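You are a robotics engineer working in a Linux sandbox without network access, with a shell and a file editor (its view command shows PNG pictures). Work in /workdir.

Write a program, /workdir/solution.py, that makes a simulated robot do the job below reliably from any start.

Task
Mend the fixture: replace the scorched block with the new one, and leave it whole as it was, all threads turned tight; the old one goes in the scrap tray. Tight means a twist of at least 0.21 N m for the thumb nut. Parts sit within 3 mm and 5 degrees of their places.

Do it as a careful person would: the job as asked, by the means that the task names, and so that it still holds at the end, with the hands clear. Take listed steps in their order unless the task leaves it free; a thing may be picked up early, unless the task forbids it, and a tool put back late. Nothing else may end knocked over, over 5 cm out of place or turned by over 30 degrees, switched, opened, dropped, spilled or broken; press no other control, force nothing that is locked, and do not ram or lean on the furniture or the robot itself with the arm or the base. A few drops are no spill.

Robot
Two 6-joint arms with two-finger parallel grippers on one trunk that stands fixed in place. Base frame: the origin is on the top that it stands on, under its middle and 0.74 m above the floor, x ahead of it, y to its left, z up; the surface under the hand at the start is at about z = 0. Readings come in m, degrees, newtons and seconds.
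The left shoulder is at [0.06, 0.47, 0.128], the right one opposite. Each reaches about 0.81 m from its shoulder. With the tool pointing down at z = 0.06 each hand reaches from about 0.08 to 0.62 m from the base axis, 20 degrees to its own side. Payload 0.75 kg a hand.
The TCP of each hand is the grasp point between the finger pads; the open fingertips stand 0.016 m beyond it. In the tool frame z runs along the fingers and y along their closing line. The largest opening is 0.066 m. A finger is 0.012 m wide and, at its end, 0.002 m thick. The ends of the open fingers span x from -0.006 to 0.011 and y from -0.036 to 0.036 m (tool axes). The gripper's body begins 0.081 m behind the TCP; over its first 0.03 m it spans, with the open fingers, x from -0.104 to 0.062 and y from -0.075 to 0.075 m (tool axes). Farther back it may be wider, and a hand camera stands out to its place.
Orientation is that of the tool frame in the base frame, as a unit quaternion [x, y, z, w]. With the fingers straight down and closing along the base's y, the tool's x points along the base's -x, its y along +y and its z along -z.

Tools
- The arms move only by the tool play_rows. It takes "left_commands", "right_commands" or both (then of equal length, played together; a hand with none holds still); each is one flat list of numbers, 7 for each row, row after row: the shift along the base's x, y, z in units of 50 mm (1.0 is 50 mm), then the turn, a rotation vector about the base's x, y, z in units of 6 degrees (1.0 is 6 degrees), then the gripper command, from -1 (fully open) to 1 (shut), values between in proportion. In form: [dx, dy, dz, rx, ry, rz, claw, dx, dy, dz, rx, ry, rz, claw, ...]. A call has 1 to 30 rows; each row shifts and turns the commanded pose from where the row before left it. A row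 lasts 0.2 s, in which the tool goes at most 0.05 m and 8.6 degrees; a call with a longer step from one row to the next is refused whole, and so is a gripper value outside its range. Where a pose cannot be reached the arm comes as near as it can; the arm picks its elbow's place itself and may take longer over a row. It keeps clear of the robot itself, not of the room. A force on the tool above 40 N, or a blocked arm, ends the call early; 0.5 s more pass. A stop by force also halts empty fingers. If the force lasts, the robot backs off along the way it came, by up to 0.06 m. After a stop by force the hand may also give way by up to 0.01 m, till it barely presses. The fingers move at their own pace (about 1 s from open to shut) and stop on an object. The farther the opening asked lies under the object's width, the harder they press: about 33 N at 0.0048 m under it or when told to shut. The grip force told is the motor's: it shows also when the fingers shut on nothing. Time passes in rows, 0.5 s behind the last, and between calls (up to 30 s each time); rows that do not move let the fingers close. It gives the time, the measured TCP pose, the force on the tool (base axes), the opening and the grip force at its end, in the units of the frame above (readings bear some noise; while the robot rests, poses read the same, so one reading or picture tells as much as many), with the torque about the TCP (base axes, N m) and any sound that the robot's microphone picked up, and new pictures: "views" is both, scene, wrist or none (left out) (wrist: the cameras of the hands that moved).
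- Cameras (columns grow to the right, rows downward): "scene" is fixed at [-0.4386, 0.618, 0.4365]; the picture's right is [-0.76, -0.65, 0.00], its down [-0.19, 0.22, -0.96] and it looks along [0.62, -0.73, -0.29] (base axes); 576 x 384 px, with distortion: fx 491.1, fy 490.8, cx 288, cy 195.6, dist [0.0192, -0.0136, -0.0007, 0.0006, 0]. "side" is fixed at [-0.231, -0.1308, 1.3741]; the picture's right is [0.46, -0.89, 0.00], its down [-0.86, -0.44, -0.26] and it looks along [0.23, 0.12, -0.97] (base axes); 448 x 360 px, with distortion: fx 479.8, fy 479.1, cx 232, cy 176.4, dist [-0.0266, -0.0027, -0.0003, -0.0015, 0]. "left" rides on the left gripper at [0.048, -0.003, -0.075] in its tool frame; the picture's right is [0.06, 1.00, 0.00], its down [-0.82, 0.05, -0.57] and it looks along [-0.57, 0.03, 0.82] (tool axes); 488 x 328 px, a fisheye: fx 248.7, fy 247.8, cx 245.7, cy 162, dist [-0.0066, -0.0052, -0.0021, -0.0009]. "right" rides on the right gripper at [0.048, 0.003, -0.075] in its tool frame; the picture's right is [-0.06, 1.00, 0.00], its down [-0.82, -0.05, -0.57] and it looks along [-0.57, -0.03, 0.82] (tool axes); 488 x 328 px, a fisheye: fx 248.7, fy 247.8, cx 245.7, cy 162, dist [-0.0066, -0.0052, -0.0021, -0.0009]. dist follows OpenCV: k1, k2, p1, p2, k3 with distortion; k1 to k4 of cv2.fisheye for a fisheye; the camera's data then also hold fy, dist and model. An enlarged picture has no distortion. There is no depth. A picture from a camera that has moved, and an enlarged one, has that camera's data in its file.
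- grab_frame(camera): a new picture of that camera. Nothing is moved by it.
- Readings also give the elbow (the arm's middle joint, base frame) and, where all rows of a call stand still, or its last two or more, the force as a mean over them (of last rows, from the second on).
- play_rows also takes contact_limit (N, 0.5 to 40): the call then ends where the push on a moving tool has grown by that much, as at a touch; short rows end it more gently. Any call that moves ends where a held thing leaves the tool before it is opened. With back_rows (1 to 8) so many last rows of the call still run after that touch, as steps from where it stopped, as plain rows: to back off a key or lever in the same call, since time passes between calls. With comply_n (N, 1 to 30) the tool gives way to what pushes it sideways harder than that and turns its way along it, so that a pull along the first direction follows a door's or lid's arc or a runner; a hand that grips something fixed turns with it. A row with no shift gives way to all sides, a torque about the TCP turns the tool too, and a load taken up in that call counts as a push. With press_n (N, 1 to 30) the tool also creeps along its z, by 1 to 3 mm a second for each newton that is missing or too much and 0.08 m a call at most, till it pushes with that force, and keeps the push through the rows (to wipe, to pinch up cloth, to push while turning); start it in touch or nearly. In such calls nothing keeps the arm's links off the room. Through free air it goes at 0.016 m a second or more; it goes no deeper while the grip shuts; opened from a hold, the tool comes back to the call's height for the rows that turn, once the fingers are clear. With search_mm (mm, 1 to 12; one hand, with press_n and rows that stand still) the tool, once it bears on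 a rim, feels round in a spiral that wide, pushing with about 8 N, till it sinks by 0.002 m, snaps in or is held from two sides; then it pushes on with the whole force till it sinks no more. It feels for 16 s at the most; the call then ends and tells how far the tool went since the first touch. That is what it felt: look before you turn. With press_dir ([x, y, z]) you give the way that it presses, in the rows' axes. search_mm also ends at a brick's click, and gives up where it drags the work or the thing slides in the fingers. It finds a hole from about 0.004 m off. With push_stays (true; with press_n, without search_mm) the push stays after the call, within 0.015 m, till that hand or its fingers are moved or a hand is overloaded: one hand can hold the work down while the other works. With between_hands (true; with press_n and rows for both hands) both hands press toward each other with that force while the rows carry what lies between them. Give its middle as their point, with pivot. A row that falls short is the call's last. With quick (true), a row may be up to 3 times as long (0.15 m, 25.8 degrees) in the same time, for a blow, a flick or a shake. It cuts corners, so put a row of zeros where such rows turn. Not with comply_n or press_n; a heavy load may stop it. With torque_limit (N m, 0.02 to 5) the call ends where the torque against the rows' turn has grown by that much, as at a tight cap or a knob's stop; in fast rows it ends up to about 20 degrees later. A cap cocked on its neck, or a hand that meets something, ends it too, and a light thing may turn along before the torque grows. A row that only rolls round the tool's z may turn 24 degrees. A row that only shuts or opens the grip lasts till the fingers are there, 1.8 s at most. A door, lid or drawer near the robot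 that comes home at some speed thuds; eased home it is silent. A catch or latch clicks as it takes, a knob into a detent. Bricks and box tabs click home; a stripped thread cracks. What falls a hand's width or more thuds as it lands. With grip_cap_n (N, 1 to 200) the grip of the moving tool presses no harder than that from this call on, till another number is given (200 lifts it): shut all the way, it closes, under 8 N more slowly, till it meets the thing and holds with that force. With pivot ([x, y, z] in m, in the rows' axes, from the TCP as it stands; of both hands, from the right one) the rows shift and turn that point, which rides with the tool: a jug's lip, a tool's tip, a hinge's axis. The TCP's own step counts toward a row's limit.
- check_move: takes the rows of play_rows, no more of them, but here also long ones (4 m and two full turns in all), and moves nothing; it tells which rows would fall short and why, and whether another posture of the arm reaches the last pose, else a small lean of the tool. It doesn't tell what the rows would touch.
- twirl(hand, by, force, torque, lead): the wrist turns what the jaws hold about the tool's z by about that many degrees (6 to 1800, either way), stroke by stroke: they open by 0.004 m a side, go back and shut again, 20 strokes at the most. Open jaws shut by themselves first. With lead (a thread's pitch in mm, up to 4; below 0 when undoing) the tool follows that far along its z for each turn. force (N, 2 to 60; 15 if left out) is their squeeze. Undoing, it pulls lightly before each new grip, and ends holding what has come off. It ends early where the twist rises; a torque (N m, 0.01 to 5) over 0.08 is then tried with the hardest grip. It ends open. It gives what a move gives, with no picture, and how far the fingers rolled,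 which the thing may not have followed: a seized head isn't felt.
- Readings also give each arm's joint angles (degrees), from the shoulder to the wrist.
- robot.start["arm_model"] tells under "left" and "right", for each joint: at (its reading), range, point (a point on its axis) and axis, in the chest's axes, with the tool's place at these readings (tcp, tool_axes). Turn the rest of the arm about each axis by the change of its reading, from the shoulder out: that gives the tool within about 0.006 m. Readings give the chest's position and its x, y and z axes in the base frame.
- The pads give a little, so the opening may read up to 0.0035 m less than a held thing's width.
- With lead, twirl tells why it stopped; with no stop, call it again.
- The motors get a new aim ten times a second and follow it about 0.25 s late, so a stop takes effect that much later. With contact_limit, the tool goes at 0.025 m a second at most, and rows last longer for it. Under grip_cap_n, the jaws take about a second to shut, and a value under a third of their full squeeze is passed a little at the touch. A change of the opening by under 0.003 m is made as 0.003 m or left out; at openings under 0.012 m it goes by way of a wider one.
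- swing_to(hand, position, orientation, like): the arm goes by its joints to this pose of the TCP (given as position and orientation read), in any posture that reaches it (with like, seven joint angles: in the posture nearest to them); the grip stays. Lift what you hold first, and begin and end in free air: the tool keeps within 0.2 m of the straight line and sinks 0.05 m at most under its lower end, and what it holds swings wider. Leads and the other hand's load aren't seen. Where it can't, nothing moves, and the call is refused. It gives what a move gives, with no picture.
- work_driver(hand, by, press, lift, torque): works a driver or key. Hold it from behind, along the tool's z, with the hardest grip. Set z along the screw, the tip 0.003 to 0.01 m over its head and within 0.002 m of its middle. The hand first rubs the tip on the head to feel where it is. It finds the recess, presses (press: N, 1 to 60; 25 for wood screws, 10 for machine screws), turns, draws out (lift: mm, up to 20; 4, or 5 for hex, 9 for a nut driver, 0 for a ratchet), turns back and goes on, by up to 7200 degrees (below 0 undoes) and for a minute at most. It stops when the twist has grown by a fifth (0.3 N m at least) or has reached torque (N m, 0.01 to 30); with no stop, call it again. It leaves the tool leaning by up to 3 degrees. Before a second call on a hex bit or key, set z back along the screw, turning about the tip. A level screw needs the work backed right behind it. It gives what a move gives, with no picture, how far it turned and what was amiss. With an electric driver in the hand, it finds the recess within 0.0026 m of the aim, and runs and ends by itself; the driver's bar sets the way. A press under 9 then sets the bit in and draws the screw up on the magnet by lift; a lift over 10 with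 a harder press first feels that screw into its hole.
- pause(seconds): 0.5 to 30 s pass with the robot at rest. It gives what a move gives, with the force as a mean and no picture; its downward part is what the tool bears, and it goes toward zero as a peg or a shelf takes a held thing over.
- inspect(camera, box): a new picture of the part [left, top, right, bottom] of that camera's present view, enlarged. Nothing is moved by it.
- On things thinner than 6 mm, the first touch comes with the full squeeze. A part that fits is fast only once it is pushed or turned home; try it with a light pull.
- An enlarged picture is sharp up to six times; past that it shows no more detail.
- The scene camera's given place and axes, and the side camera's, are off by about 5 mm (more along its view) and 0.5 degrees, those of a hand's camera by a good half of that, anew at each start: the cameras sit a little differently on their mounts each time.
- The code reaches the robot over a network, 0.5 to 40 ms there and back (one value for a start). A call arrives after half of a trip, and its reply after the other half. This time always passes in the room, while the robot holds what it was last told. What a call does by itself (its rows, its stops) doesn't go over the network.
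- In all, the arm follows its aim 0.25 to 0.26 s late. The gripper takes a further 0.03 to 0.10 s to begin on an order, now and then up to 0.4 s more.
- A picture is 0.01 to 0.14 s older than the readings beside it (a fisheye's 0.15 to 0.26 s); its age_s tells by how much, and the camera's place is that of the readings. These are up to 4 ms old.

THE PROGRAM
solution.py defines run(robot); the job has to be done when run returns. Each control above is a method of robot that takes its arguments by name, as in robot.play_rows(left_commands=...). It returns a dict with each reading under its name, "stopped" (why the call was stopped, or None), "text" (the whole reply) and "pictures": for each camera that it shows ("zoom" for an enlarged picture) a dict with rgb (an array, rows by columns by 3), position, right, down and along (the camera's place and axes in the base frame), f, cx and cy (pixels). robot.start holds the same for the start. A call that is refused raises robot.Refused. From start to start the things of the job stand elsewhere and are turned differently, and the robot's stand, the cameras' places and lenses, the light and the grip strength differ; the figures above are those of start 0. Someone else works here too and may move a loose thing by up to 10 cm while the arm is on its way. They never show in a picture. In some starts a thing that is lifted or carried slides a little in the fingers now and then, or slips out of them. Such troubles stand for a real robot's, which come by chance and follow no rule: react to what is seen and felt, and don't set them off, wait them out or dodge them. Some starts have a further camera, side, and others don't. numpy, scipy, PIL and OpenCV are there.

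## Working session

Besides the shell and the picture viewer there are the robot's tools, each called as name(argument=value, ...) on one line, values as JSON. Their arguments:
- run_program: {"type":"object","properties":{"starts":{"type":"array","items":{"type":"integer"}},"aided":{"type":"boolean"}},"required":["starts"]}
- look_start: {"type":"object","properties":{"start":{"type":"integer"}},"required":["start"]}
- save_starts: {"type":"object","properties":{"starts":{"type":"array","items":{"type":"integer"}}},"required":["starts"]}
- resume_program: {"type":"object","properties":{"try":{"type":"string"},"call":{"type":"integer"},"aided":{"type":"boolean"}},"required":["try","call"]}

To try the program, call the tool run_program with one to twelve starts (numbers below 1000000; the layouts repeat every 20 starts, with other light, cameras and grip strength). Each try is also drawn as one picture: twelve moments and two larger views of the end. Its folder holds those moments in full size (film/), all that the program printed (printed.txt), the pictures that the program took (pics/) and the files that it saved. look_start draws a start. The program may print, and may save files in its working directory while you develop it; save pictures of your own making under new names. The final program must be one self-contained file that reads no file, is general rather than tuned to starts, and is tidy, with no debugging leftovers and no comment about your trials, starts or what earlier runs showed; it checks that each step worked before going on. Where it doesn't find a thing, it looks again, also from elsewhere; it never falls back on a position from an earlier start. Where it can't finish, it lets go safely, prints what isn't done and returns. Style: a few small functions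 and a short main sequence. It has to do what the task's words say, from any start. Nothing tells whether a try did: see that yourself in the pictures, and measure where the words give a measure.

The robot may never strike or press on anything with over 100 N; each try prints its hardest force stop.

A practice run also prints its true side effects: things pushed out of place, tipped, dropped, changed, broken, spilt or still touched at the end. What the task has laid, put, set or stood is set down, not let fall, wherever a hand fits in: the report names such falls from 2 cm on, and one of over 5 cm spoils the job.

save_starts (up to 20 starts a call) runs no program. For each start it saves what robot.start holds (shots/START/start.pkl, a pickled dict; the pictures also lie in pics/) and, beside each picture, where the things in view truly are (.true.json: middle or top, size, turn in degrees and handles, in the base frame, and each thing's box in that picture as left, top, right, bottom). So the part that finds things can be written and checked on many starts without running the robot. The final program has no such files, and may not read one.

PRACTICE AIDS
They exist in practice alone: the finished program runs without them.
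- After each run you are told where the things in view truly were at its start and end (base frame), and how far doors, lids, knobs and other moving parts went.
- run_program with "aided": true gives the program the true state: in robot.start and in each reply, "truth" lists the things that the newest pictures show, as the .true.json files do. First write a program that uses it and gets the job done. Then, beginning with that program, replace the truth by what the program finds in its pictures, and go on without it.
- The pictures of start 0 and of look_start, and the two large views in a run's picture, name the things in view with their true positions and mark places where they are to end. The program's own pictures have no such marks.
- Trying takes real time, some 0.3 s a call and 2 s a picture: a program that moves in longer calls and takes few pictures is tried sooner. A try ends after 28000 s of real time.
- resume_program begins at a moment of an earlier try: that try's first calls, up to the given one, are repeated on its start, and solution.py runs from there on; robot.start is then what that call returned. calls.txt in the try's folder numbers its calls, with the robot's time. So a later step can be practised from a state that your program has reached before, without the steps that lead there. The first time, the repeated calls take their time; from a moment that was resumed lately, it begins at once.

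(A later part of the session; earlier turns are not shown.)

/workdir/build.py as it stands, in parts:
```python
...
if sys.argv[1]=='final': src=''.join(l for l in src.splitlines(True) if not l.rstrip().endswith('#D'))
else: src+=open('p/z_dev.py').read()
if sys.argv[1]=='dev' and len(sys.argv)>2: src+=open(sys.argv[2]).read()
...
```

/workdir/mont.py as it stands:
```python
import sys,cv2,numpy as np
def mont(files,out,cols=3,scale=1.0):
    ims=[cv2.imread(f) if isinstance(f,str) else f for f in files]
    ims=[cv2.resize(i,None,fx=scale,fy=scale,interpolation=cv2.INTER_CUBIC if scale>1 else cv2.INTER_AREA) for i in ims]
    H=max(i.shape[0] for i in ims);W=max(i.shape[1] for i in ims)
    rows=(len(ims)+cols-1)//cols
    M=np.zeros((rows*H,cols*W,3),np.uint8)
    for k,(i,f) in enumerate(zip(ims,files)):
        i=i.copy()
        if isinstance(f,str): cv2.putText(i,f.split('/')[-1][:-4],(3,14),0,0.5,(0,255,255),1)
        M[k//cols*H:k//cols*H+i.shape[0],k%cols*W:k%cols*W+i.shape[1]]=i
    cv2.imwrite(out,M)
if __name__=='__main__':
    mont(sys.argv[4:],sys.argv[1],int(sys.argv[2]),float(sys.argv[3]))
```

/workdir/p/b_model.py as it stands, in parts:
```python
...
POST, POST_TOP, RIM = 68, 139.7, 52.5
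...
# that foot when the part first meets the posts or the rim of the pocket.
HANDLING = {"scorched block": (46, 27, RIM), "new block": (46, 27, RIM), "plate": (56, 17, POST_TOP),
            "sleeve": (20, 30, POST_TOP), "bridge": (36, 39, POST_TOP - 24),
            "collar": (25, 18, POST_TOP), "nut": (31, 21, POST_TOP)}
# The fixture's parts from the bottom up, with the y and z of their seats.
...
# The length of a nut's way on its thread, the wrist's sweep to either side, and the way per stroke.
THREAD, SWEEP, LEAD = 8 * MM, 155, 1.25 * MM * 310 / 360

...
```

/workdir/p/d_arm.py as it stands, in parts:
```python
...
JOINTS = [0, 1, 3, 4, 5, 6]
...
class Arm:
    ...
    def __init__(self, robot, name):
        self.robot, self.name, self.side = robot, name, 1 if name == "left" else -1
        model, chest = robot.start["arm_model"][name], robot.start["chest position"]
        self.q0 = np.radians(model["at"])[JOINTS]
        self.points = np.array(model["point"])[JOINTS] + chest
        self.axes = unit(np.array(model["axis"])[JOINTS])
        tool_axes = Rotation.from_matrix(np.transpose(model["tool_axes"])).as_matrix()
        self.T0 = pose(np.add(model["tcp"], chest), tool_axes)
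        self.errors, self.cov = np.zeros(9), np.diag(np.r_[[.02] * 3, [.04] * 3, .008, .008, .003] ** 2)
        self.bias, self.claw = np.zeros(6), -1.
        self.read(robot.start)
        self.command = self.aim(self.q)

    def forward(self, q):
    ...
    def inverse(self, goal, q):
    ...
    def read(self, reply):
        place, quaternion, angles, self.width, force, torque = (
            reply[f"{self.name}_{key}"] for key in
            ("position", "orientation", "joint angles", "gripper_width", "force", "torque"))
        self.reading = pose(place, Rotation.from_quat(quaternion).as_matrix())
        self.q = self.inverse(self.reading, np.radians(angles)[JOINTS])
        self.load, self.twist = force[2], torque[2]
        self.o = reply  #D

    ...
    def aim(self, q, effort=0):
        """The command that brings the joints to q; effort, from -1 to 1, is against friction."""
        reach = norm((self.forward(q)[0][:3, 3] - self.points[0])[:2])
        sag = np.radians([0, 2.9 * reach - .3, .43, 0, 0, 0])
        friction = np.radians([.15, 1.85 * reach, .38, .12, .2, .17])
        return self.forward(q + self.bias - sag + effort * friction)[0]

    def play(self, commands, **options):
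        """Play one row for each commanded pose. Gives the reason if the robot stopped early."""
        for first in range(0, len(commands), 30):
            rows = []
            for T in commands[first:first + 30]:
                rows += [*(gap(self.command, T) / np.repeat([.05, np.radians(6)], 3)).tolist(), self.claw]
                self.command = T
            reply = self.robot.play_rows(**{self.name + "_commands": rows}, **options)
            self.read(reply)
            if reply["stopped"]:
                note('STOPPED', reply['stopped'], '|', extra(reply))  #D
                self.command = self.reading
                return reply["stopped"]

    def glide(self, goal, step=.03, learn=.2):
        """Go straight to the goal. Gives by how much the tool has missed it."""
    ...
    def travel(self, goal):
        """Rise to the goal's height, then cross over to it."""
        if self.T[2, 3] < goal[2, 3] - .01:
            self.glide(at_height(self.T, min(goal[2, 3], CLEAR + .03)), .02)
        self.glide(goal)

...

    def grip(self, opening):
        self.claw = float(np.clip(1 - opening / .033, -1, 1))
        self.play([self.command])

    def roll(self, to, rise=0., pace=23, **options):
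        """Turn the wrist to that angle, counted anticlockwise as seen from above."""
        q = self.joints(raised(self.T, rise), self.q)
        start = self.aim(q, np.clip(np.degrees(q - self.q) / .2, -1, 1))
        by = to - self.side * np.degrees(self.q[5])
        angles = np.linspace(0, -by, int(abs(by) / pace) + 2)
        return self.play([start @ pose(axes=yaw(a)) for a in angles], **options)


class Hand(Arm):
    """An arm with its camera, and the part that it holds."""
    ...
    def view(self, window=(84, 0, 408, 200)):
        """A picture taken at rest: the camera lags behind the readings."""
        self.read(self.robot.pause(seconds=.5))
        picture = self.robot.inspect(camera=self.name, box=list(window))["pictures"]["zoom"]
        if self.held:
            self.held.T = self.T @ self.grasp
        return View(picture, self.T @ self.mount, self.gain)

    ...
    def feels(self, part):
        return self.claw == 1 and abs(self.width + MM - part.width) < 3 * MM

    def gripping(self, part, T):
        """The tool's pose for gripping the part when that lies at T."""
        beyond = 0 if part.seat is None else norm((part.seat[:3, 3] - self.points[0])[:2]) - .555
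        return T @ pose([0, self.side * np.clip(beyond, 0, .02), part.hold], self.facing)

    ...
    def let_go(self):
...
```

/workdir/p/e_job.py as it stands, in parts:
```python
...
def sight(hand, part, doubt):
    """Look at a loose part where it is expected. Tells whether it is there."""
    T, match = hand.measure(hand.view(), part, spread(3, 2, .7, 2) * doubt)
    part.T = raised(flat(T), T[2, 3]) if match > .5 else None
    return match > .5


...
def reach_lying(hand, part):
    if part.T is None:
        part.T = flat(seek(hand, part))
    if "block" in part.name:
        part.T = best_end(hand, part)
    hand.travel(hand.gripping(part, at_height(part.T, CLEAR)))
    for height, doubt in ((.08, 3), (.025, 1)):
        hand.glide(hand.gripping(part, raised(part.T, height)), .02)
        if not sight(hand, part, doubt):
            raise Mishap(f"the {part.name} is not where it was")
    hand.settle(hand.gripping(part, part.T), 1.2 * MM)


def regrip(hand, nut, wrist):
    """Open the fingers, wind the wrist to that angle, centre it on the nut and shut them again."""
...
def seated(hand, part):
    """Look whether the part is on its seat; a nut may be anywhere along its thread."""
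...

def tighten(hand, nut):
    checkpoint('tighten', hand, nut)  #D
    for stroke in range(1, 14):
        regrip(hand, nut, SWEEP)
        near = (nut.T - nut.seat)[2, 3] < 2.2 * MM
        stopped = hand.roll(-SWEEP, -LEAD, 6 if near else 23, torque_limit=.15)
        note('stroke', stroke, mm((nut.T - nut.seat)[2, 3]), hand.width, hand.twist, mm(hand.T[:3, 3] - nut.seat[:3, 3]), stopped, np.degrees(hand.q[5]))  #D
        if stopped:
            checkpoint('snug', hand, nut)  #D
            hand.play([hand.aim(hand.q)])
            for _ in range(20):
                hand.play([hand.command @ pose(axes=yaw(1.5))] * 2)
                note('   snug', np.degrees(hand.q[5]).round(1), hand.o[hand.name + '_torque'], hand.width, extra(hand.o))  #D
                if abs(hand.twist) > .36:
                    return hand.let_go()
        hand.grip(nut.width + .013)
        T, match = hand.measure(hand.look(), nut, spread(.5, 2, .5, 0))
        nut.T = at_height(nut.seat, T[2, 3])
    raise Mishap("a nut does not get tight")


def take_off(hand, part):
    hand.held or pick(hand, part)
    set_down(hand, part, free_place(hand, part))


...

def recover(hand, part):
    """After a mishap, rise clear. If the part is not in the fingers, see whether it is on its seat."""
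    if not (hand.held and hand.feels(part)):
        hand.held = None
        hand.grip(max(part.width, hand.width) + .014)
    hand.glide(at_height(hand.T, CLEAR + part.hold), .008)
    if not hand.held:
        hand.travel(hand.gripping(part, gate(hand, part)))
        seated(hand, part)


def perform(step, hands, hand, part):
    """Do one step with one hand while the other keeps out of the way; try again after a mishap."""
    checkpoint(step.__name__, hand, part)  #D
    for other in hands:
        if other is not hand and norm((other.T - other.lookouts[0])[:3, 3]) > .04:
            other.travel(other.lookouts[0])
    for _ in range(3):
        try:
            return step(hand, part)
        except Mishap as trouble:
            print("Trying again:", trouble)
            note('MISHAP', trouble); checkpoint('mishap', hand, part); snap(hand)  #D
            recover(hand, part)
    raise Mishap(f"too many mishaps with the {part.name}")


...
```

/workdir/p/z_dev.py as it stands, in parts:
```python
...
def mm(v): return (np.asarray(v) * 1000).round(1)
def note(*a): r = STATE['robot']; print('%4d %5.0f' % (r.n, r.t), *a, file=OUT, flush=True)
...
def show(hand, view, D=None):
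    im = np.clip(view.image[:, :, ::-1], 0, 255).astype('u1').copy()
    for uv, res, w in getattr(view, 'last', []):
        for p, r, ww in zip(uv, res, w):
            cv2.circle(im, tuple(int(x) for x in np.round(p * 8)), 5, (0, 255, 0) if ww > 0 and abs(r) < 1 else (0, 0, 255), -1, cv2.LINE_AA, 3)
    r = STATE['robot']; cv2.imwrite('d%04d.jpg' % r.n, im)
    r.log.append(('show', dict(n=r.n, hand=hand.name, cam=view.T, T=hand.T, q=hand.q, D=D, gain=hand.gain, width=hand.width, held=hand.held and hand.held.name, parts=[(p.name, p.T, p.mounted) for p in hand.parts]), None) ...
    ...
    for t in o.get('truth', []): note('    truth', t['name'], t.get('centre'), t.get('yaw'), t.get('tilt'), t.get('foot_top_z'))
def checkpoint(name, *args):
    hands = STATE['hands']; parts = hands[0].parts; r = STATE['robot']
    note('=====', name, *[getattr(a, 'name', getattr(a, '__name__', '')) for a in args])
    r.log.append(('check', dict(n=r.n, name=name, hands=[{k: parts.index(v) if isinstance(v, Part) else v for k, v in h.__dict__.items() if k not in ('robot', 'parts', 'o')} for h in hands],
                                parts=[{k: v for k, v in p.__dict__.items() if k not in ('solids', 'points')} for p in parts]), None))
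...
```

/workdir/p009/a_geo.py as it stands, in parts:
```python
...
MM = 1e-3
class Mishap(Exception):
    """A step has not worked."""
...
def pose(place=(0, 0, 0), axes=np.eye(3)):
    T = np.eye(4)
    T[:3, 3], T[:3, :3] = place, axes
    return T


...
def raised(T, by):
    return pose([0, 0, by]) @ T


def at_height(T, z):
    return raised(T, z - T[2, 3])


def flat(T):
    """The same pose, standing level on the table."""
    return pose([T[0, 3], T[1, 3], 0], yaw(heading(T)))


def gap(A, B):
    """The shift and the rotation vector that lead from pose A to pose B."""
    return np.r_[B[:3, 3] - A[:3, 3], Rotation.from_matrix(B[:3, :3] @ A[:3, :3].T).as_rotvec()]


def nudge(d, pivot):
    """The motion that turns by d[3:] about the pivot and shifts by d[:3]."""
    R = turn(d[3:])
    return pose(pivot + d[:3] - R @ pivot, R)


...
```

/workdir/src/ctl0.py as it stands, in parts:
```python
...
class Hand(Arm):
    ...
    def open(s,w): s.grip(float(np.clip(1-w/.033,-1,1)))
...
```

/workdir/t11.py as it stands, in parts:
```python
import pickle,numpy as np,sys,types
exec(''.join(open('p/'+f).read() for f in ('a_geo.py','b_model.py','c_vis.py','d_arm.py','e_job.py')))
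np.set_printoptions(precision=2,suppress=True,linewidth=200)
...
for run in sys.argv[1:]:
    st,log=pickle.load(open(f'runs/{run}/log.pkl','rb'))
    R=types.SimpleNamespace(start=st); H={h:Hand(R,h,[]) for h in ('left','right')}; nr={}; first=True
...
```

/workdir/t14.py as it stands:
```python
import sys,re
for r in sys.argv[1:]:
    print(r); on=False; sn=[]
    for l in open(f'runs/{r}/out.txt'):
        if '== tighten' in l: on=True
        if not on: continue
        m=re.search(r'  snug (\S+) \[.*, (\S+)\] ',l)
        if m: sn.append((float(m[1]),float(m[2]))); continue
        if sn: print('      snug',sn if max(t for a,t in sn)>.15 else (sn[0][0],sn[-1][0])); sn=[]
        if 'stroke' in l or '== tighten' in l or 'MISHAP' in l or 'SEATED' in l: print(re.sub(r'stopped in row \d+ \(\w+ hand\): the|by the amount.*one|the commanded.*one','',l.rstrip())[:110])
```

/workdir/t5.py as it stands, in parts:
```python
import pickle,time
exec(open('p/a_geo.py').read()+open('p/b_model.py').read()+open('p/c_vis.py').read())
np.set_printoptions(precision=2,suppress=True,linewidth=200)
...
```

```bash
cd /workdir && cat > t15.py <<'E'
import sys,re,numpy as np
H={"scorched block":27,"new block":27,"plate":17,"sleeve":30,"bridge":39,"collar":18,"nut":21}
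for r in sys.argv[1:]:
    print(r); cur=None
    def out():
        if cur and cur[1] and (np.abs(np.array(cur[1])[:,1:]).max(0)>[1.6,2.5]).any(): print('  ',cur[0],' '.join('%d:%.1f/%.1f'%tuple(a) for a in cur[1]))
    for l in open(f'{r}/out.txt'):
        m=re.search(r'===== (take_off|scrap|put_on) (\w+) (.*)',l)
        if m: out(); cur=(m[1]+' '+m[2]+' '+m[3],[]); name=m[3].strip()
        m=re.search(r'(\d+)    grasp \[(.*?)\] \[(.*?)\]',l)
        if m: cur[1].append((int(m[1]),float(m[2].split()[2])-H[name],float(m[3].split()[0])))
    out()
E
python3 t15.py runs/010*; python3 - <<'E'
import pickle
for r,ns in (('010_start115',(342,345)),('010_start109',(338,)),('010_start101',(606,))):
    st,log=pickle.load(open(f'/workdir/runs/{r}/log.pkl','rb'))
    for n,k,o in log:
        if n=='play_rows' and k['n'] in ns: print(r,k['n'],[l for l in o['text'].split('\n') if not l.startswith(('left_','right_','chest','truth'))],o['left_gripper_width'],o['right_gripper_width'],o['right_gripper_force'])
E
python3 mont.py tmp/m.png 3 1 runs/010_start109/s0339.jpg runs/010_start115/s0346.jpg runs/010_start101/s0607.jpg
```

```text
runs/010_start100
   take_off left bridge 329:0.0/0.6 336:3.7/0.2
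   take_off left sleeve 362:0.7/-0.6 368:1.6/-1.1
runs/010_start101
   take_off left sleeve 414:1.2/-0.7 420:2.0/-0.9
   put_on left new block 556:2.6/0.1 560:2.5/0.1 564:0.9/0.0 570:0.9/0.1
   put_on left bridge 813:2.5/0.1 818:2.2/0.1 820:2.2/0.1 838:2.1/0.6 845:2.1/1.0
runs/010_start103
runs/010_start105
   take_off right sleeve 419:1.4/-0.5 425:2.1/-0.9
   put_on left plate 564:0.2/-0.2 568:0.2/-0.2 571:0.2/-0.2 602:4.9/-0.4
runs/010_start109
   take_off right plate 468:2.8/-0.5
runs/010_start115
   take_off left sleeve 379:1.4/-0.8 386:4.5/-1.0
   scrap right scorched block 482:7.0/-2.3
010_start115 342 ['t: 481.0', "right joints allow a turn about the tool's z of: [190.0, -150.0]"] 0.0342 0.0451 32.9
010_start115 345 ['t: 485.2', "right joints allow a turn about the tool's z of: [150.0, -190.0]", 'heard: thud', 'stopped in row 10 (right hand): the held thing left the tool; the commanded pose is now the measured one'] 0.0342 0.0 26.1
010_start109 338 ['t: 471.1', "right joints allow a turn about the tool's z of: [190.0, -150.0]", 'stopped in row 4 (right hand): the held thing left the tool; the commanded pose is now the measured one'] 0.0341 0.0 19.1
010_start101 606 ['t: 772.7', "left joints allow a turn about the tool's z of: [190.0, -150.0]", 'stopped in row 7 (left hand): the held thing left the tool; the commanded pose is now the measured one'] 0.0 0.0341 0.1
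```

View /workdir/tmp/m.png

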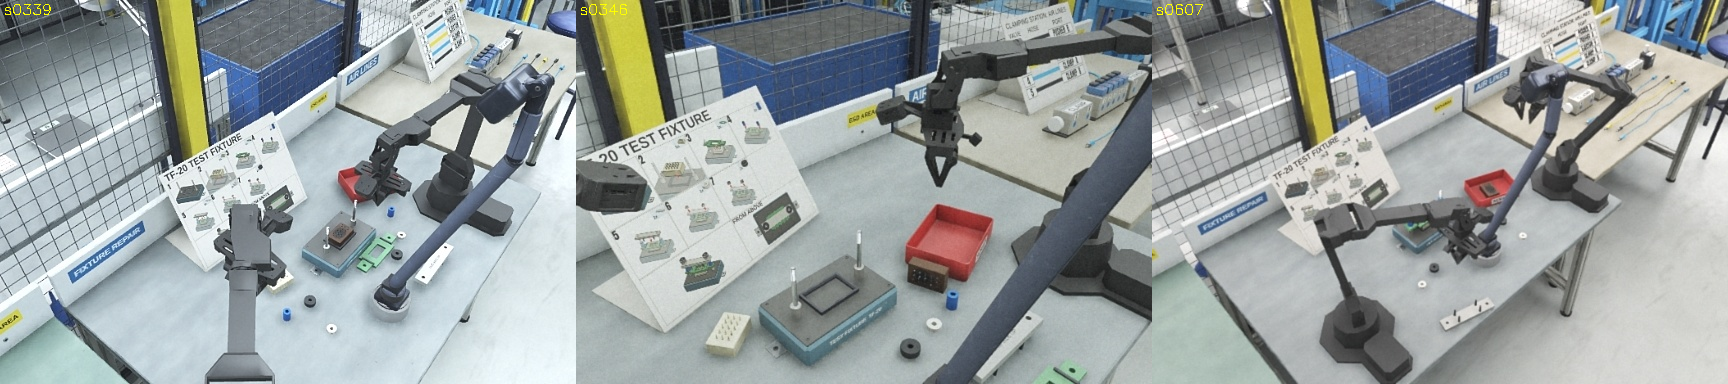

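```bash
cd /workdir && for s in 109 115 101; do echo == $s; grep -A32 -m3 STOPPED runs/010_start$s/out.txt | grep -v "truth\|TEXT\|MISHAP\|=====\|cand" | cut -c1-112 | head -$([ $s = 109 ] && echo 42 || echo 14); done; grep -A16 "^1439" runs/010_start103/out.txt | head -1 | cut -c1-100; awk '$1>=1463 && $1<=1473' runs/010_start103/out.txt | grep glide
```

```text
== 109
 338   471 STOPPED stopped in row 4 (right hand): the held thing left the tool; the commanded pose is now the me
 338   471    glide [-180.2 -175.3    3.7] miss [110.9 107.7  -3.4] z 174.4 F [-1.0, -1.0, -0.9]
 341   474    glide [0.  0.  0.6] miss [-0.8  0.5  2.4] z 177.4 F [0.1, 1.8, -3.4]
 342   475    glide [70.2 67.3 -2.4] miss [ 0.7 -1.8  6. ] z 181.0 F [-1.6, -4.7, -2.3]
 344   476  look right 0.88 [ 0.3 -0.1 -0. ] [ 0.1 -0.   0.1]
 344   476  measure plate 0.03 moved [-0.  -0.3  0.2] [ 0.1  0.  -0. ] at [220.6 -84.5  67.2]
 344   476 SEATED plate False [-0.  -0.3  0.2] 0.03
 345   478    glide [0.  0.  6.9] miss [0.3 1.8 5.1] z 193.1 F [-0.1, 0.5, -3.2]
 346   480    glide [ -51.7 -265.8  106.9] miss [-0.7  0.7  3.6] z 303.6 F [1.0, 2.2, 1.0]
 348   481  spot plate 1.00 [ 123.  -135.1    0.8] 0
 349   486    glide [ -46.2  214.3 -128.5] miss [-0.7  0.2  4. ] z 179.0 F [-0.5, -4.9, -1.1]
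 350   488    glide [  0.7  -0.2 -82. ] miss [0.5 0.1 1.5] z 98.5 F [-1.0, 0.5, 1.4]
 352   489  measure plate 0.98 moved [ 0.3 -0.5  0.4] [-0.2  0.  -0.5] at [ 123.3 -135.6    0.4]
 353   490    glide [ -0.1  -0.4 -54.8] miss [ 0.3 -1.  14.7] z 57.1 F [-4.8, -11.2, 38.1]
 355   491  measure plate 0.90 moved [ 0.4 -0.3 -0.3] [ 0.  -0.3 -0.1] at [ 123.7 -135.8    0.1]
 356   493 STOPPED stopped in row 3 (right hand): the force on the tool passed its limit at 57 N (the readings a
 356   493    glide [  0.1   0.7 -40. ] miss [-0.5 -0.6 39.9] z 57.0 F [-0.1, -0.7, 1.1]
 359   497    glide [  0.   0. 118.] miss [-0.4  1.9  0.2] z 175.2 F [0.8, 0.9, -2.9]
 360   499    glide [97.8 50.3 -0.2] miss [ 0.2 -1.5  2.6] z 177.6 F [-2.1, -4.7, -1.8]
 362   500  look right 0.88 [ 0.2 -0.   0. ] [-0.   0.   0.2]
 362   500  measure plate 0.03 moved [ 0.2 -0.1  0.2] [ 0.1 -0.   0.4] at [220.8 -84.3  67.2]
 362   500 SEATED plate False [ 0.2 -0.1  0.2] 0.03
 363   501    glide [ 0.   0.  10.3] miss [-0.8 -0.   2.2] z 190.2 F [1.1, 0.6, -2.8]
 364   504    glide [ -50.  -264.3  109.8] miss [1.4 2.5 1.9] z 301.9 F [1.0, 1.3, 0.8]
--
 371   513 STOPPED stopped in row 4 (right hand): the force on the tool passed its limit at 40 N (the readings a
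 371   513    glide [  1.6  -0.3 -55.1] miss [-0.5  0.1 14.7] z 57.4 F [0.1, -0.6, -0.9]
 374   518    glide [  0.    0.  117.6] miss [-0.1  1.1  0.7] z 175.7 F [0.0, 0.4, -2.6]
 375   520    glide [97.9 50.5 -0.7] miss [ 0.2  0.8 -1.5] z 173.5 F [-2.7, -5.1, -1.8]
 377   520  look right 0.90 [ 0.3 -0.2  0. ] [-0. -0.  0.]
 377   520  measure plate 0.04 moved [ 0.3 -0.   0.2] [ 0.1 -0.   0.5] at [220.9 -84.3  67.2]
 377   520 SEATED plate False [ 0.3 -0.   0.2] 0.04
 377   520 FAILED too many mishaps with the plate
 378   522    glide [ 2.  -1.   1.5] miss [-0.8 -0.3 -0.1] z 299.9 F [-0.4, 1.3, -0.7]
 379   523    glide [ 0.   0.  14.3] miss [-0.5  0.3  0.3] z 188.3 F [0.0, 0.3, -3.5]
== 115
 345   485 STOPPED stopped in row 10 (right hand): the held thing left the tool; the commanded pose is now the m
 345   485    glide [  26.7 -275.2    6.9] miss [-6.9 65.2 -0.7] z 191.3 F [0.1, 0.5, 0.6]
 348   488    glide [ 0.   0.  -6.3] miss [0.9 1.1 4.9] z 189.9 F [1.0, 0.9, 2.5]
 349   490    glide [-19.5 209.3  -4.9] miss [1.2 0.6 4.2] z 189.2 F [-2.8, -5.9, -2.3]
 351   492  look right 0.95 [ 0.3 -0.  -0.3] [ 0.  -0.1 -0. ]
 351   492  measure scorched block 0.62 moved [-2.  -2.2 -1.6] [-0.6  0.3 -0.2] at [267.7 -46.7  43.4]
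 351   492 SEATED scorched block False [-2.  -2.2 -1.6] 0.62
 352   493    glide [ 0.   0.  -1.2] miss [0.1 0.3 1.3] z 189.3 F [0.7, 3.4, 0.8]
 353   496    glide [ -51.3 -292.1  110.7] miss [1.2 1.3 3.3] z 303.3 F [2.4, 1.6, 2.5]
 355   497  spot scorched block 0.64 [ 207.5 -219.2   -3.6] -69
 356   503    glide [  36.4  129.6 -118.2] miss [ 1.  -0.5  3.3] z 188.3 F [-1.7, -3.3, -1.2]
 357   505    glide [ -1.    0.5 -81.3] miss [0.8 0.1 4.1] z 111.1 F [1.1, 0.1, 2.3]
 359   506  measure scorched block 0.54 moved [  2.6 -15.1  23.8] [-0.1 -0.4 -1.7] at [ 210.1 -234.4   23.8]
 360   508    glide [  1.9 -15.  -35. ] miss [ 0.9 -0.1  3.2] z 79.0 F [-0.2, 0.3, 3.3]
== 101
 606   773 STOPPED stopped in row 7 (left hand): the held thing left the tool; the commanded pose is now the mea
 606   773    glide [  0.    0.  159.8] miss [ -1.4  -0.6 -31.6] z 165.4 F [-0.4, 0.2, -3.6]
 609   776    glide [ 0.   0.  31.2] miss [ 0.3 -0.1  4.9] z 201.9 F [0.4, -0.8, -2.7]
 610   778    glide [ 267.7 -118.2   -4.9] miss [1.6 1.2 0.6] z 197.6 F [-2.0, 4.9, -3.1]
 612   779  look left 0.88 [ 0.2  0.  -0.7] [ 0.1 -0.   0.1]
 612   779  measure bridge 0.18 moved [ 0.2 -2.9 -0.7] [-1.9  0.1  0.2] at [225.9  55.1  80.3]
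 612   779 SEATED bridge False [ 0.2 -2.9 -0.7] 0.18
 613   781    glide [ 0.   0.  -9.4] miss [-0.1 -1.1  0.5] z 188.5 F [2.1, -5.5, 2.7]
 614   784    glide [-57.5 292.3 111.5] miss [-0.3 -1.7  5.3] z 305.3 F [2.6, -2.1, 1.0]
 616   785  spot bridge 0.24 [ 64.8 -77.9 -11.5] 6
 616   785  spot bridge 0.23 [395.5 362.2   1.1] -13
 616   785  spot bridge 0.18 [ 46.1 -89.4  -5.7] -7
 617   790    glide [-29.6 -98.4 -35.2] miss [ 1.3 -0.4  3.4] z 273.4 F [-1.1, 4.0, -1.2]
--
1439  1640 STOPPED stopped in row 29 (left hand): the force on the tool passed its limit at 46 N (th
1466  1666    glide [ 0.   0.  28.4] miss [ 0.9 -1.1  0.1] z 179.1 F [-0.3, -0.6, -2.4]
1467  1667    glide [ 34.3 -23.5  -0.1] miss [ 0.7 -0.2 -1.3] z 177.7 F [-1.4, 4.1, -0.9]
1472  1673    glide [ -0.   -1.2 -32.7] miss [ 0.5 -0.8 -0.7] z 146.9 F [0.1, -1.1, 1.6]
```

```bash
cd /workdir && awk '$1>=835' runs/010_start101/out.txt | grep -v "snug\|^ *[~^]\|^    [a-z]" | cut -c1-130 | head -40; python3 - <<'E'
import pickle,numpy as np
st,log=pickle.load(open('/workdir/runs/010_start101/log.pkl','rb'))
P=[(k,o) for n,k,o in log if n=='play_rows']
for k,o in P[-3:]: print(k['n'],np.round(k['right_commands'][:14],3),o['right_joint angles'],o['stopped'])
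print(st['arm_model']['left'])
E
```

```text
 840  1026  look right 0.94 [0.1 0.6 1.2] [-0.2  0.4  0. ]
 840  1026  measure nut 0.93 moved [ 0.1  0.1 -0.5] [ 0.1 -0.   0. ] at [225.8  -9.8 133.4]
 843  1033    glide [-11.9   1.7 -14.5] miss [ 5.6 -0.5  9.8] z 164.2 F [0.8, 2.3, 1.5]
 844  1034    glide [-5.6  0.5 -9.8] miss [ 5.5 -1.1  9.1] z 163.6 F [0.5, 2.1, 0.9]
 845  1035    glide [-5.5  1.1 -9.1] miss [ 5.5 -0.7  6.1] z 160.5 F [1.9, 3.6, 1.8]
 846  1036    glide [-5.5  0.7 -6.1] miss [ 4.9 -1.   6.1] z 160.5 F [0.9, 3.3, 1.6]
 847  1037    glide [-4.9  1.  -6.1] miss [ 2.8 -0.9  5.1] z 159.5 F [0.5, 3.2, 1.6]
 849  1039 stroke 3 7.4 0.0307 -0.09 [ 0.5  0.5 33.4] None -174.65053147165295
 852  1041  look right 0.94 [0.1 0.7 0.7] [-0.2  0.3 -0.1]
 852  1041  measure nut 0.97 moved [ 0.1  0.2 -0.2] [ 0.1 -0.   0. ] at [225.8  -9.7 133.2]
 853  1042 Traceback (most recent call last):
  File "solution.py", line 957, in run
  File "solution.py", line 902, in run
  File "solution.py", line 894, in mend
  File "solution.py", line 865, in perform
  File "solution.py", line 843, in put_on
  File "solution.py", line 808, in tighten
  File "solution.py", line 709, in regrip
  File "solution.py", line 511, in roll
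  File "solution.py", line 457, in play
  File "solution.py", line 922, in f
Refused: row 1 steps farther than a row can; nothing moved
849 [ 0.016 -0.005  0.209  0.125  0.01   1.337  1.     0.     0.     0.
  0.247 -0.056 -3.6    1.   ] [71.8, 27.9, 0.0, 63.8, -4.0, 88.8, -174.7] None
850 [ 0.     0.     0.     0.     0.     0.    -0.333] [71.8, 27.9, 0.0, 63.8, -3.9, 88.8, -175.2] None
853 [ 0.     0.     0.     0.     0.     0.    -0.333] [71.8, 27.9, 0.0, 63.7, -3.9, 88.8, -175.2] None
{'at': [37.78, -3.55, 0.0, 81.43, -0.07, 103.03, 37.64], 'range': [[-175.0, 175.0], [-104.0, 70.0], [0.0, 0.0], [2.0, 178.0], [-175.0, 175.0], [-105.0, 126.0], [-175.0, 175.0]], 'point': [[0.06, 0.47, -0.048], [0.06, 0.47, 0.0], [0.06, 0.47, 0.0], [0.0923, 0.445, 0.3031], [0.2469, 0.3252, 0.3451], [0.3241, 0.2653, 0.3661], [0.3229, 0.2664, 0.2614]], 'axis': [[0.0, 0.0, -1.0], [0.6126, 0.7904, 0.0], [0.0, 0.0, 0.0], [0.6126, 0.7904, 0.0], [-0.7728, 0.599, -0.2099], [0.6124, 0.7905, 0.0011], [0.0119, -0.0107, 0.9999]], 'slides': [False, False, False, False, False, False, False], 'tcp': [0.3218, 0.2674, 0.1664], 'tool_axes': [[-0.9999, 0.0014, 0.0111], [0.0015, 0.9999, 0.0106], [-0.0111, 0.0107, -0.9999]]}
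```

```bash
cd /workdir && cat > t16.py <<'E'
import pickle,numpy as np,sys,types
exec(''.join(open('p/'+f).read() for f in ('a_geo.py','b_model.py','c_vis.py','d_arm.py','e_job.py')))
np.set_printoptions(precision=1,suppress=True,linewidth=200)
for run in sys.argv[1:]:
  st,log=pickle.load(open(f'runs/{run}/log.pkl','rb'))
  R=types.SimpleNamespace(start=st)
  for name in ('left','right'):
    h=Hand(R,name,[]); C=h.command; acc=[]; head=None
    def out():
        if head and len(acc)>2: a=np.array(acc[:12]); print(run,name,head,'| offset',np.median(a,0)[:3]*1e3,np.degrees(np.median(a,0)[3:]),len(a))
    s0=gap(h.reading,h.command); head='start  sag %s'%(s0[:3]*1e3); C=h.reading
    for n,k,o in log:
        if n=='play_rows' and name+'_commands' in k:
            for a in np.reshape(k[name+'_commands'],(-1,7)): C=nudge(a[:6]*np.repeat([.05,np.radians(6)],3),C[:3,3])@C
            if o['stopped']:
                out(); acc=[]; h.read(o); C=h.reading; head='%d %s sag %s'%(k['n'],o['stopped'].split('): ')[1][4:10],gap(C,h.aim(h.q))[:3]*1e3)
        if n=='glide' and k['hand']==name and k['learn']>0: acc.append(gap(C,h.aim(k['q'],k['effort'])))
    out()
E
python3 t16.py 010_start101 010_start109 010_start115 010_start105 010_start100; python3 t14.py 010_start101
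```

```text
010_start101 left start  sag [-0.7  0.6  6. ] | offset [ 0.2 -0.1  4.7] [-0.3  0.5 -0. ] 12
010_start101 left 606 held t sag [-0.5 -1.5  5.4] | offset [-0.6 -1.6  4.8] [-0.7  0.4  0.1] 12
010_start101 right start  sag [-1.4 -2.6 11. ] | offset [-1.1 -2.1  8.4] [0.3 1.2 0. ] 12
010_start101 right 816 torque sag [ 0.3  0.9 11.9] | offset [ 7.8 -0.5  5.1] [0.2 0.2 8.1] 5
010_start109 left start  sag [-0.9 -0.   6.2] | offset [-0.6  0.2  4.2] [-0.6  0.2 -0. ] 12
010_start109 right start  sag [-0.4 -0.2  4.6] | offset [ 0.3 -0.5  3.9] [ 0.  0. -0.] 12
010_start109 right 338 held t sag [0.3 1.3 6.1] | offset [-0.1  1.2  4.9] [ 0.8 -0.2  0. ] 8
010_start109 right 356 force  sag [0.6 3.5 6. ] | offset [0.3 1.5 4.4] [ 0.7 -0.1 -0. ] 7
010_start109 right 371 force  sag [0.6 3.5 6. ] | offset [0.1 2.4 4.5] [ 0.8 -0.2  0. ] 5
010_start115 left start  sag [-1.2  2.2 10.2] | offset [-0.7  2.   7.4] [-0.2  0.7  0.1] 12
010_start115 right start  sag [-0.8 -0.5  6. ] | offset [-0.3 -0.6  4.4] [ 0.6  0.3 -0.1] 12
010_start115 right 345 held t sag [0.8 1.  4.5] | offset [1.4 1.4 3.9] [-0.4  0.6 -0.1] 12
010_start105 left start  sag [-1.2  2.1  8. ] | offset [-0.5  1.2  5.8] [-0.5  0.9 -0. ] 12
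010_start105 left 837 torque sag [ 0.4 -1.4  8.2] | offset [ 0.4 -1.6  6.7] [-0.1  1.   0.4] 12
010_start105 left 925 held t sag [ 0.4 -1.7  7.7] | offset [ 0.2 -3.   6.9] [-0.4  0.9 -0.3] 12
010_start105 right start  sag [-1.  -1.3  8. ] | offset [-0.3 -1.   6.7] [ 0.4  0.8 -0.1] 12
010_start105 right 795 torque sag [0.4 1.5 8.8] | offset [0.5 1.6 7.3] [ 1.2  0.2 -0.3] 3
010_start100 left start  sag [-1.1  1.3  8.3] | offset [-0.8  1.4  6.3] [0.2 0.3 0. ] 12
010_start100 left 959 torque sag [ 0.5 -1.6  8.3] | offset [ 0.2 -1.5  5.3] [ 0.2 -1.   0.1] 5
010_start100 right start  sag [-1.2 -2.2 10.1] | offset [-0.7 -1.3  7.7] [ 0.3  1.  -0. ] 12
010_start100 right 711 torque sag [0.4 1.4 9.5] | offset [-0.4  1.4  8.3] [-1.  -0.5  0.7] 5
010_start100 right 744 held t sag [0.2 0.9 9.5] | offset [-0.4  0.4  6.4] [1.  0.4 0.3] 5
010_start100 right 777 torque sag [0.3 1.2 9.5] | offset [0.6 0.9 7.5] [ 0.9 -0.1  0.5] 12
010_start100 right 859 torque sag [0.4 1.5 9.1] | offset [-0.3  1.8  6.9] [ 1.5 -0.7  3.6] 3
010_start101
 802   981 ===== tighten right nut
 807   991 stroke 1 8.2 0.0307 0.02 [ 0.2  0.5 28. ] None 154.03246272377223
 816  1005 stroke 2 8.0 0.0294 0.0 [ 0.1  0.3 27.5]  torque grew  154.2223890131633
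      snug (155.4, 175.2)
 849  1039 stroke 3 7.4 0.0307 -0.09 [ 0.5  0.5 33.4] None -174.65053147165295
```

```bash
cd /workdir && python3 - <<'E'
s=open('p/d_arm.py').read()
s=s.replace("""        self.bias, self.claw = np.zeros(6), -1.
        self.read(robot.start)
        self.command = self.aim(self.q)
""","""        self.claw = -1.
        self.read(robot.start)
        self.restart()

    def restart(self):
        \"\"\"At the start and after a stop, the robot's command is the one that holds the arm as it is.\"\"\"
        self.bias = np.zeros(6)
        self.command = self.aim(self.q, np.array([0, .25, .25, 0, 0, 0]))
""")
s=s.replace("                self.command = self.reading\n","                self.restart()\n")
s=s.replace("""        self.reading = pose(place, Rotation.from_quat(quaternion).as_matrix())
        self.q = self.inverse(self.reading, np.radians(angles)[JOINTS])""","""        reading = pose(place, Rotation.from_quat(quaternion).as_matrix())
        self.q = self.inverse(reading, np.radians(angles)[JOINTS])""")
s=s.replace("abs(self.width + MM - part.width) < 3 * MM","-7 * MM < self.width - part.width < 2.5 * MM")
s=s.replace("def play(self, commands, **options)","def play(self, commands)").replace(': rows}, **options)',': rows})')
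s=s.replace("def roll(self, to, rise=0., pace=23, **options)","def roll(self, to, rise=0.)").replace("/ pace) + 2)","/ 23) + 2)").replace("for a in angles], **options)","for a in angles])")
open('p/d_arm.py','w').write(s)
s=open('p/b_model.py').read()
s=s.replace("(46, 27, RIM)","(46, 25, RIM)").replace('(20, 30, POST_TOP)','(20, 21, POST_TOP)').replace('(36, 39, POST','(36, 30, POST').replace('(25, 18, POST','(25, 17.5, POST').replace('(31, 21, POST','(31, 18.5, POST')
open('p/b_model.py','w').write(s)
s=open('p/e_job.py').read()
a=s.index('def tighten'); b=s.index('def take_off')
s=s[:a]+'''def tighten(hand, nut):
    """Run the nut down in whole strokes, then in small steps until the wrist feels it tight."""
    checkpoint('tighten', hand, nut)  #D
    for _ in range(12):
        regrip(hand, nut, SWEEP)
        out = (nut.T - nut.seat)[2, 3] - LEAD
        nut.T = raised(nut.seat, max(out, 0))
        for angle in np.linspace(SWEEP, -SWEEP, 2 if out > 2 * MM else 22)[1:]:
            hand.roll(angle, (raised(nut.T, nut.hold) - hand.T)[2, 3])
            note('stroke', mm(out), round(angle), hand.width, hand.twist, mm(hand.T[:3, 3] - nut.seat[:3, 3]), hand.load)  #D
            if hand.twist > TIGHT and hand.rest() > TIGHT:
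                note('TIGHT', hand.twist)  #D
                hand.let_go()
                hand.glide(raised(hand.T, .025), .012)
                hand.roll(-20 * hand.side)
                seated(hand, nut)
                return
    raise Mishap("a nut does not get tight")


'''+s[b:]
s=s.replace("    part.T = raised(flat(T), T[2, 3]) if match > .5 else None\n    return match > .5","    part.T = raised(flat(T), T[2, 3]) if match > .6 and abs(T[2, 3]) < .011 else None\n    return part.T is not None")
s=s.replace("    for _ in range(3):\n        try:","    for _ in range(3):\n        try:")
s=s.replace("""    hand.glide(hand.gripping(part, raised(part.T, height)), .02)
""","""    hand.glide(hand.gripping(part, raised(part.T, height)), .02)
""")
s=s.replace("""            recover(hand, part)
""","""            if 'left the tool' in str(trouble) or 'not in the fingers' in str(trouble): survey(hand, part)  #D
            recover(hand, part)
""")
open('p/e_job.py','w').write(s)
s=open('p/d_arm.py').read()
s=s.replace("""    def grip(self, opening):""","""    def rest(self):
        self.read(self.robot.pause(seconds=.5))
        return self.twist

    def grip(self, opening):""").replace("""        self.read(self.robot.pause(seconds=.5))
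        picture""","""        self.rest()
        picture""")
open('p/d_arm.py','w').write(s)
s=open('p/b_model.py').read()
s=s.replace("THREAD, SWEEP, LEAD =","TIGHT = .36\nTHREAD, SWEEP, LEAD =")
open('p/b_model.py','w').write(s)
s=open('p/z_dev.py').read()
s=s.replace("def checkpoint(","""def survey(hand, part):
    if hand.feels(part): return
    hand.held = None; hand.grip(.066); hand.glide(at_height(hand.T, .2)); show(hand, hand.view())
    for T in hand.lookouts: hand.travel(T); show(hand, hand.view())
def checkpoint(""",1)
open('p/z_dev.py','w').write(s)
E
python3 build.py dev; grep -h SEATED runs/010*/out.txt | awk '{print $4,$NF}' | sort | awk '{a[$1]=a[$1]" "$2} END{for(k in a) print k,a[k]}'
```

```text
976 lines
nut  0.89 0.96 0.97 0.98 0.98 0.98 0.99 0.99 0.99 1.00 1.00
new  1.00 1.00 1.00 1.00
plate  0.03 0.03 0.04 0.81 0.83 0.85 0.86
scorched  0.62 0.62 0.86
bridge  0.18 0.91 0.95 0.97 0.99
sleeve  0.00 0.92 0.94 0.96 0.97 0.97 0.98 0.99 1.00
collar  0.68 0.70 0.77 0.78 0.79 0.82 0.84 0.90
```

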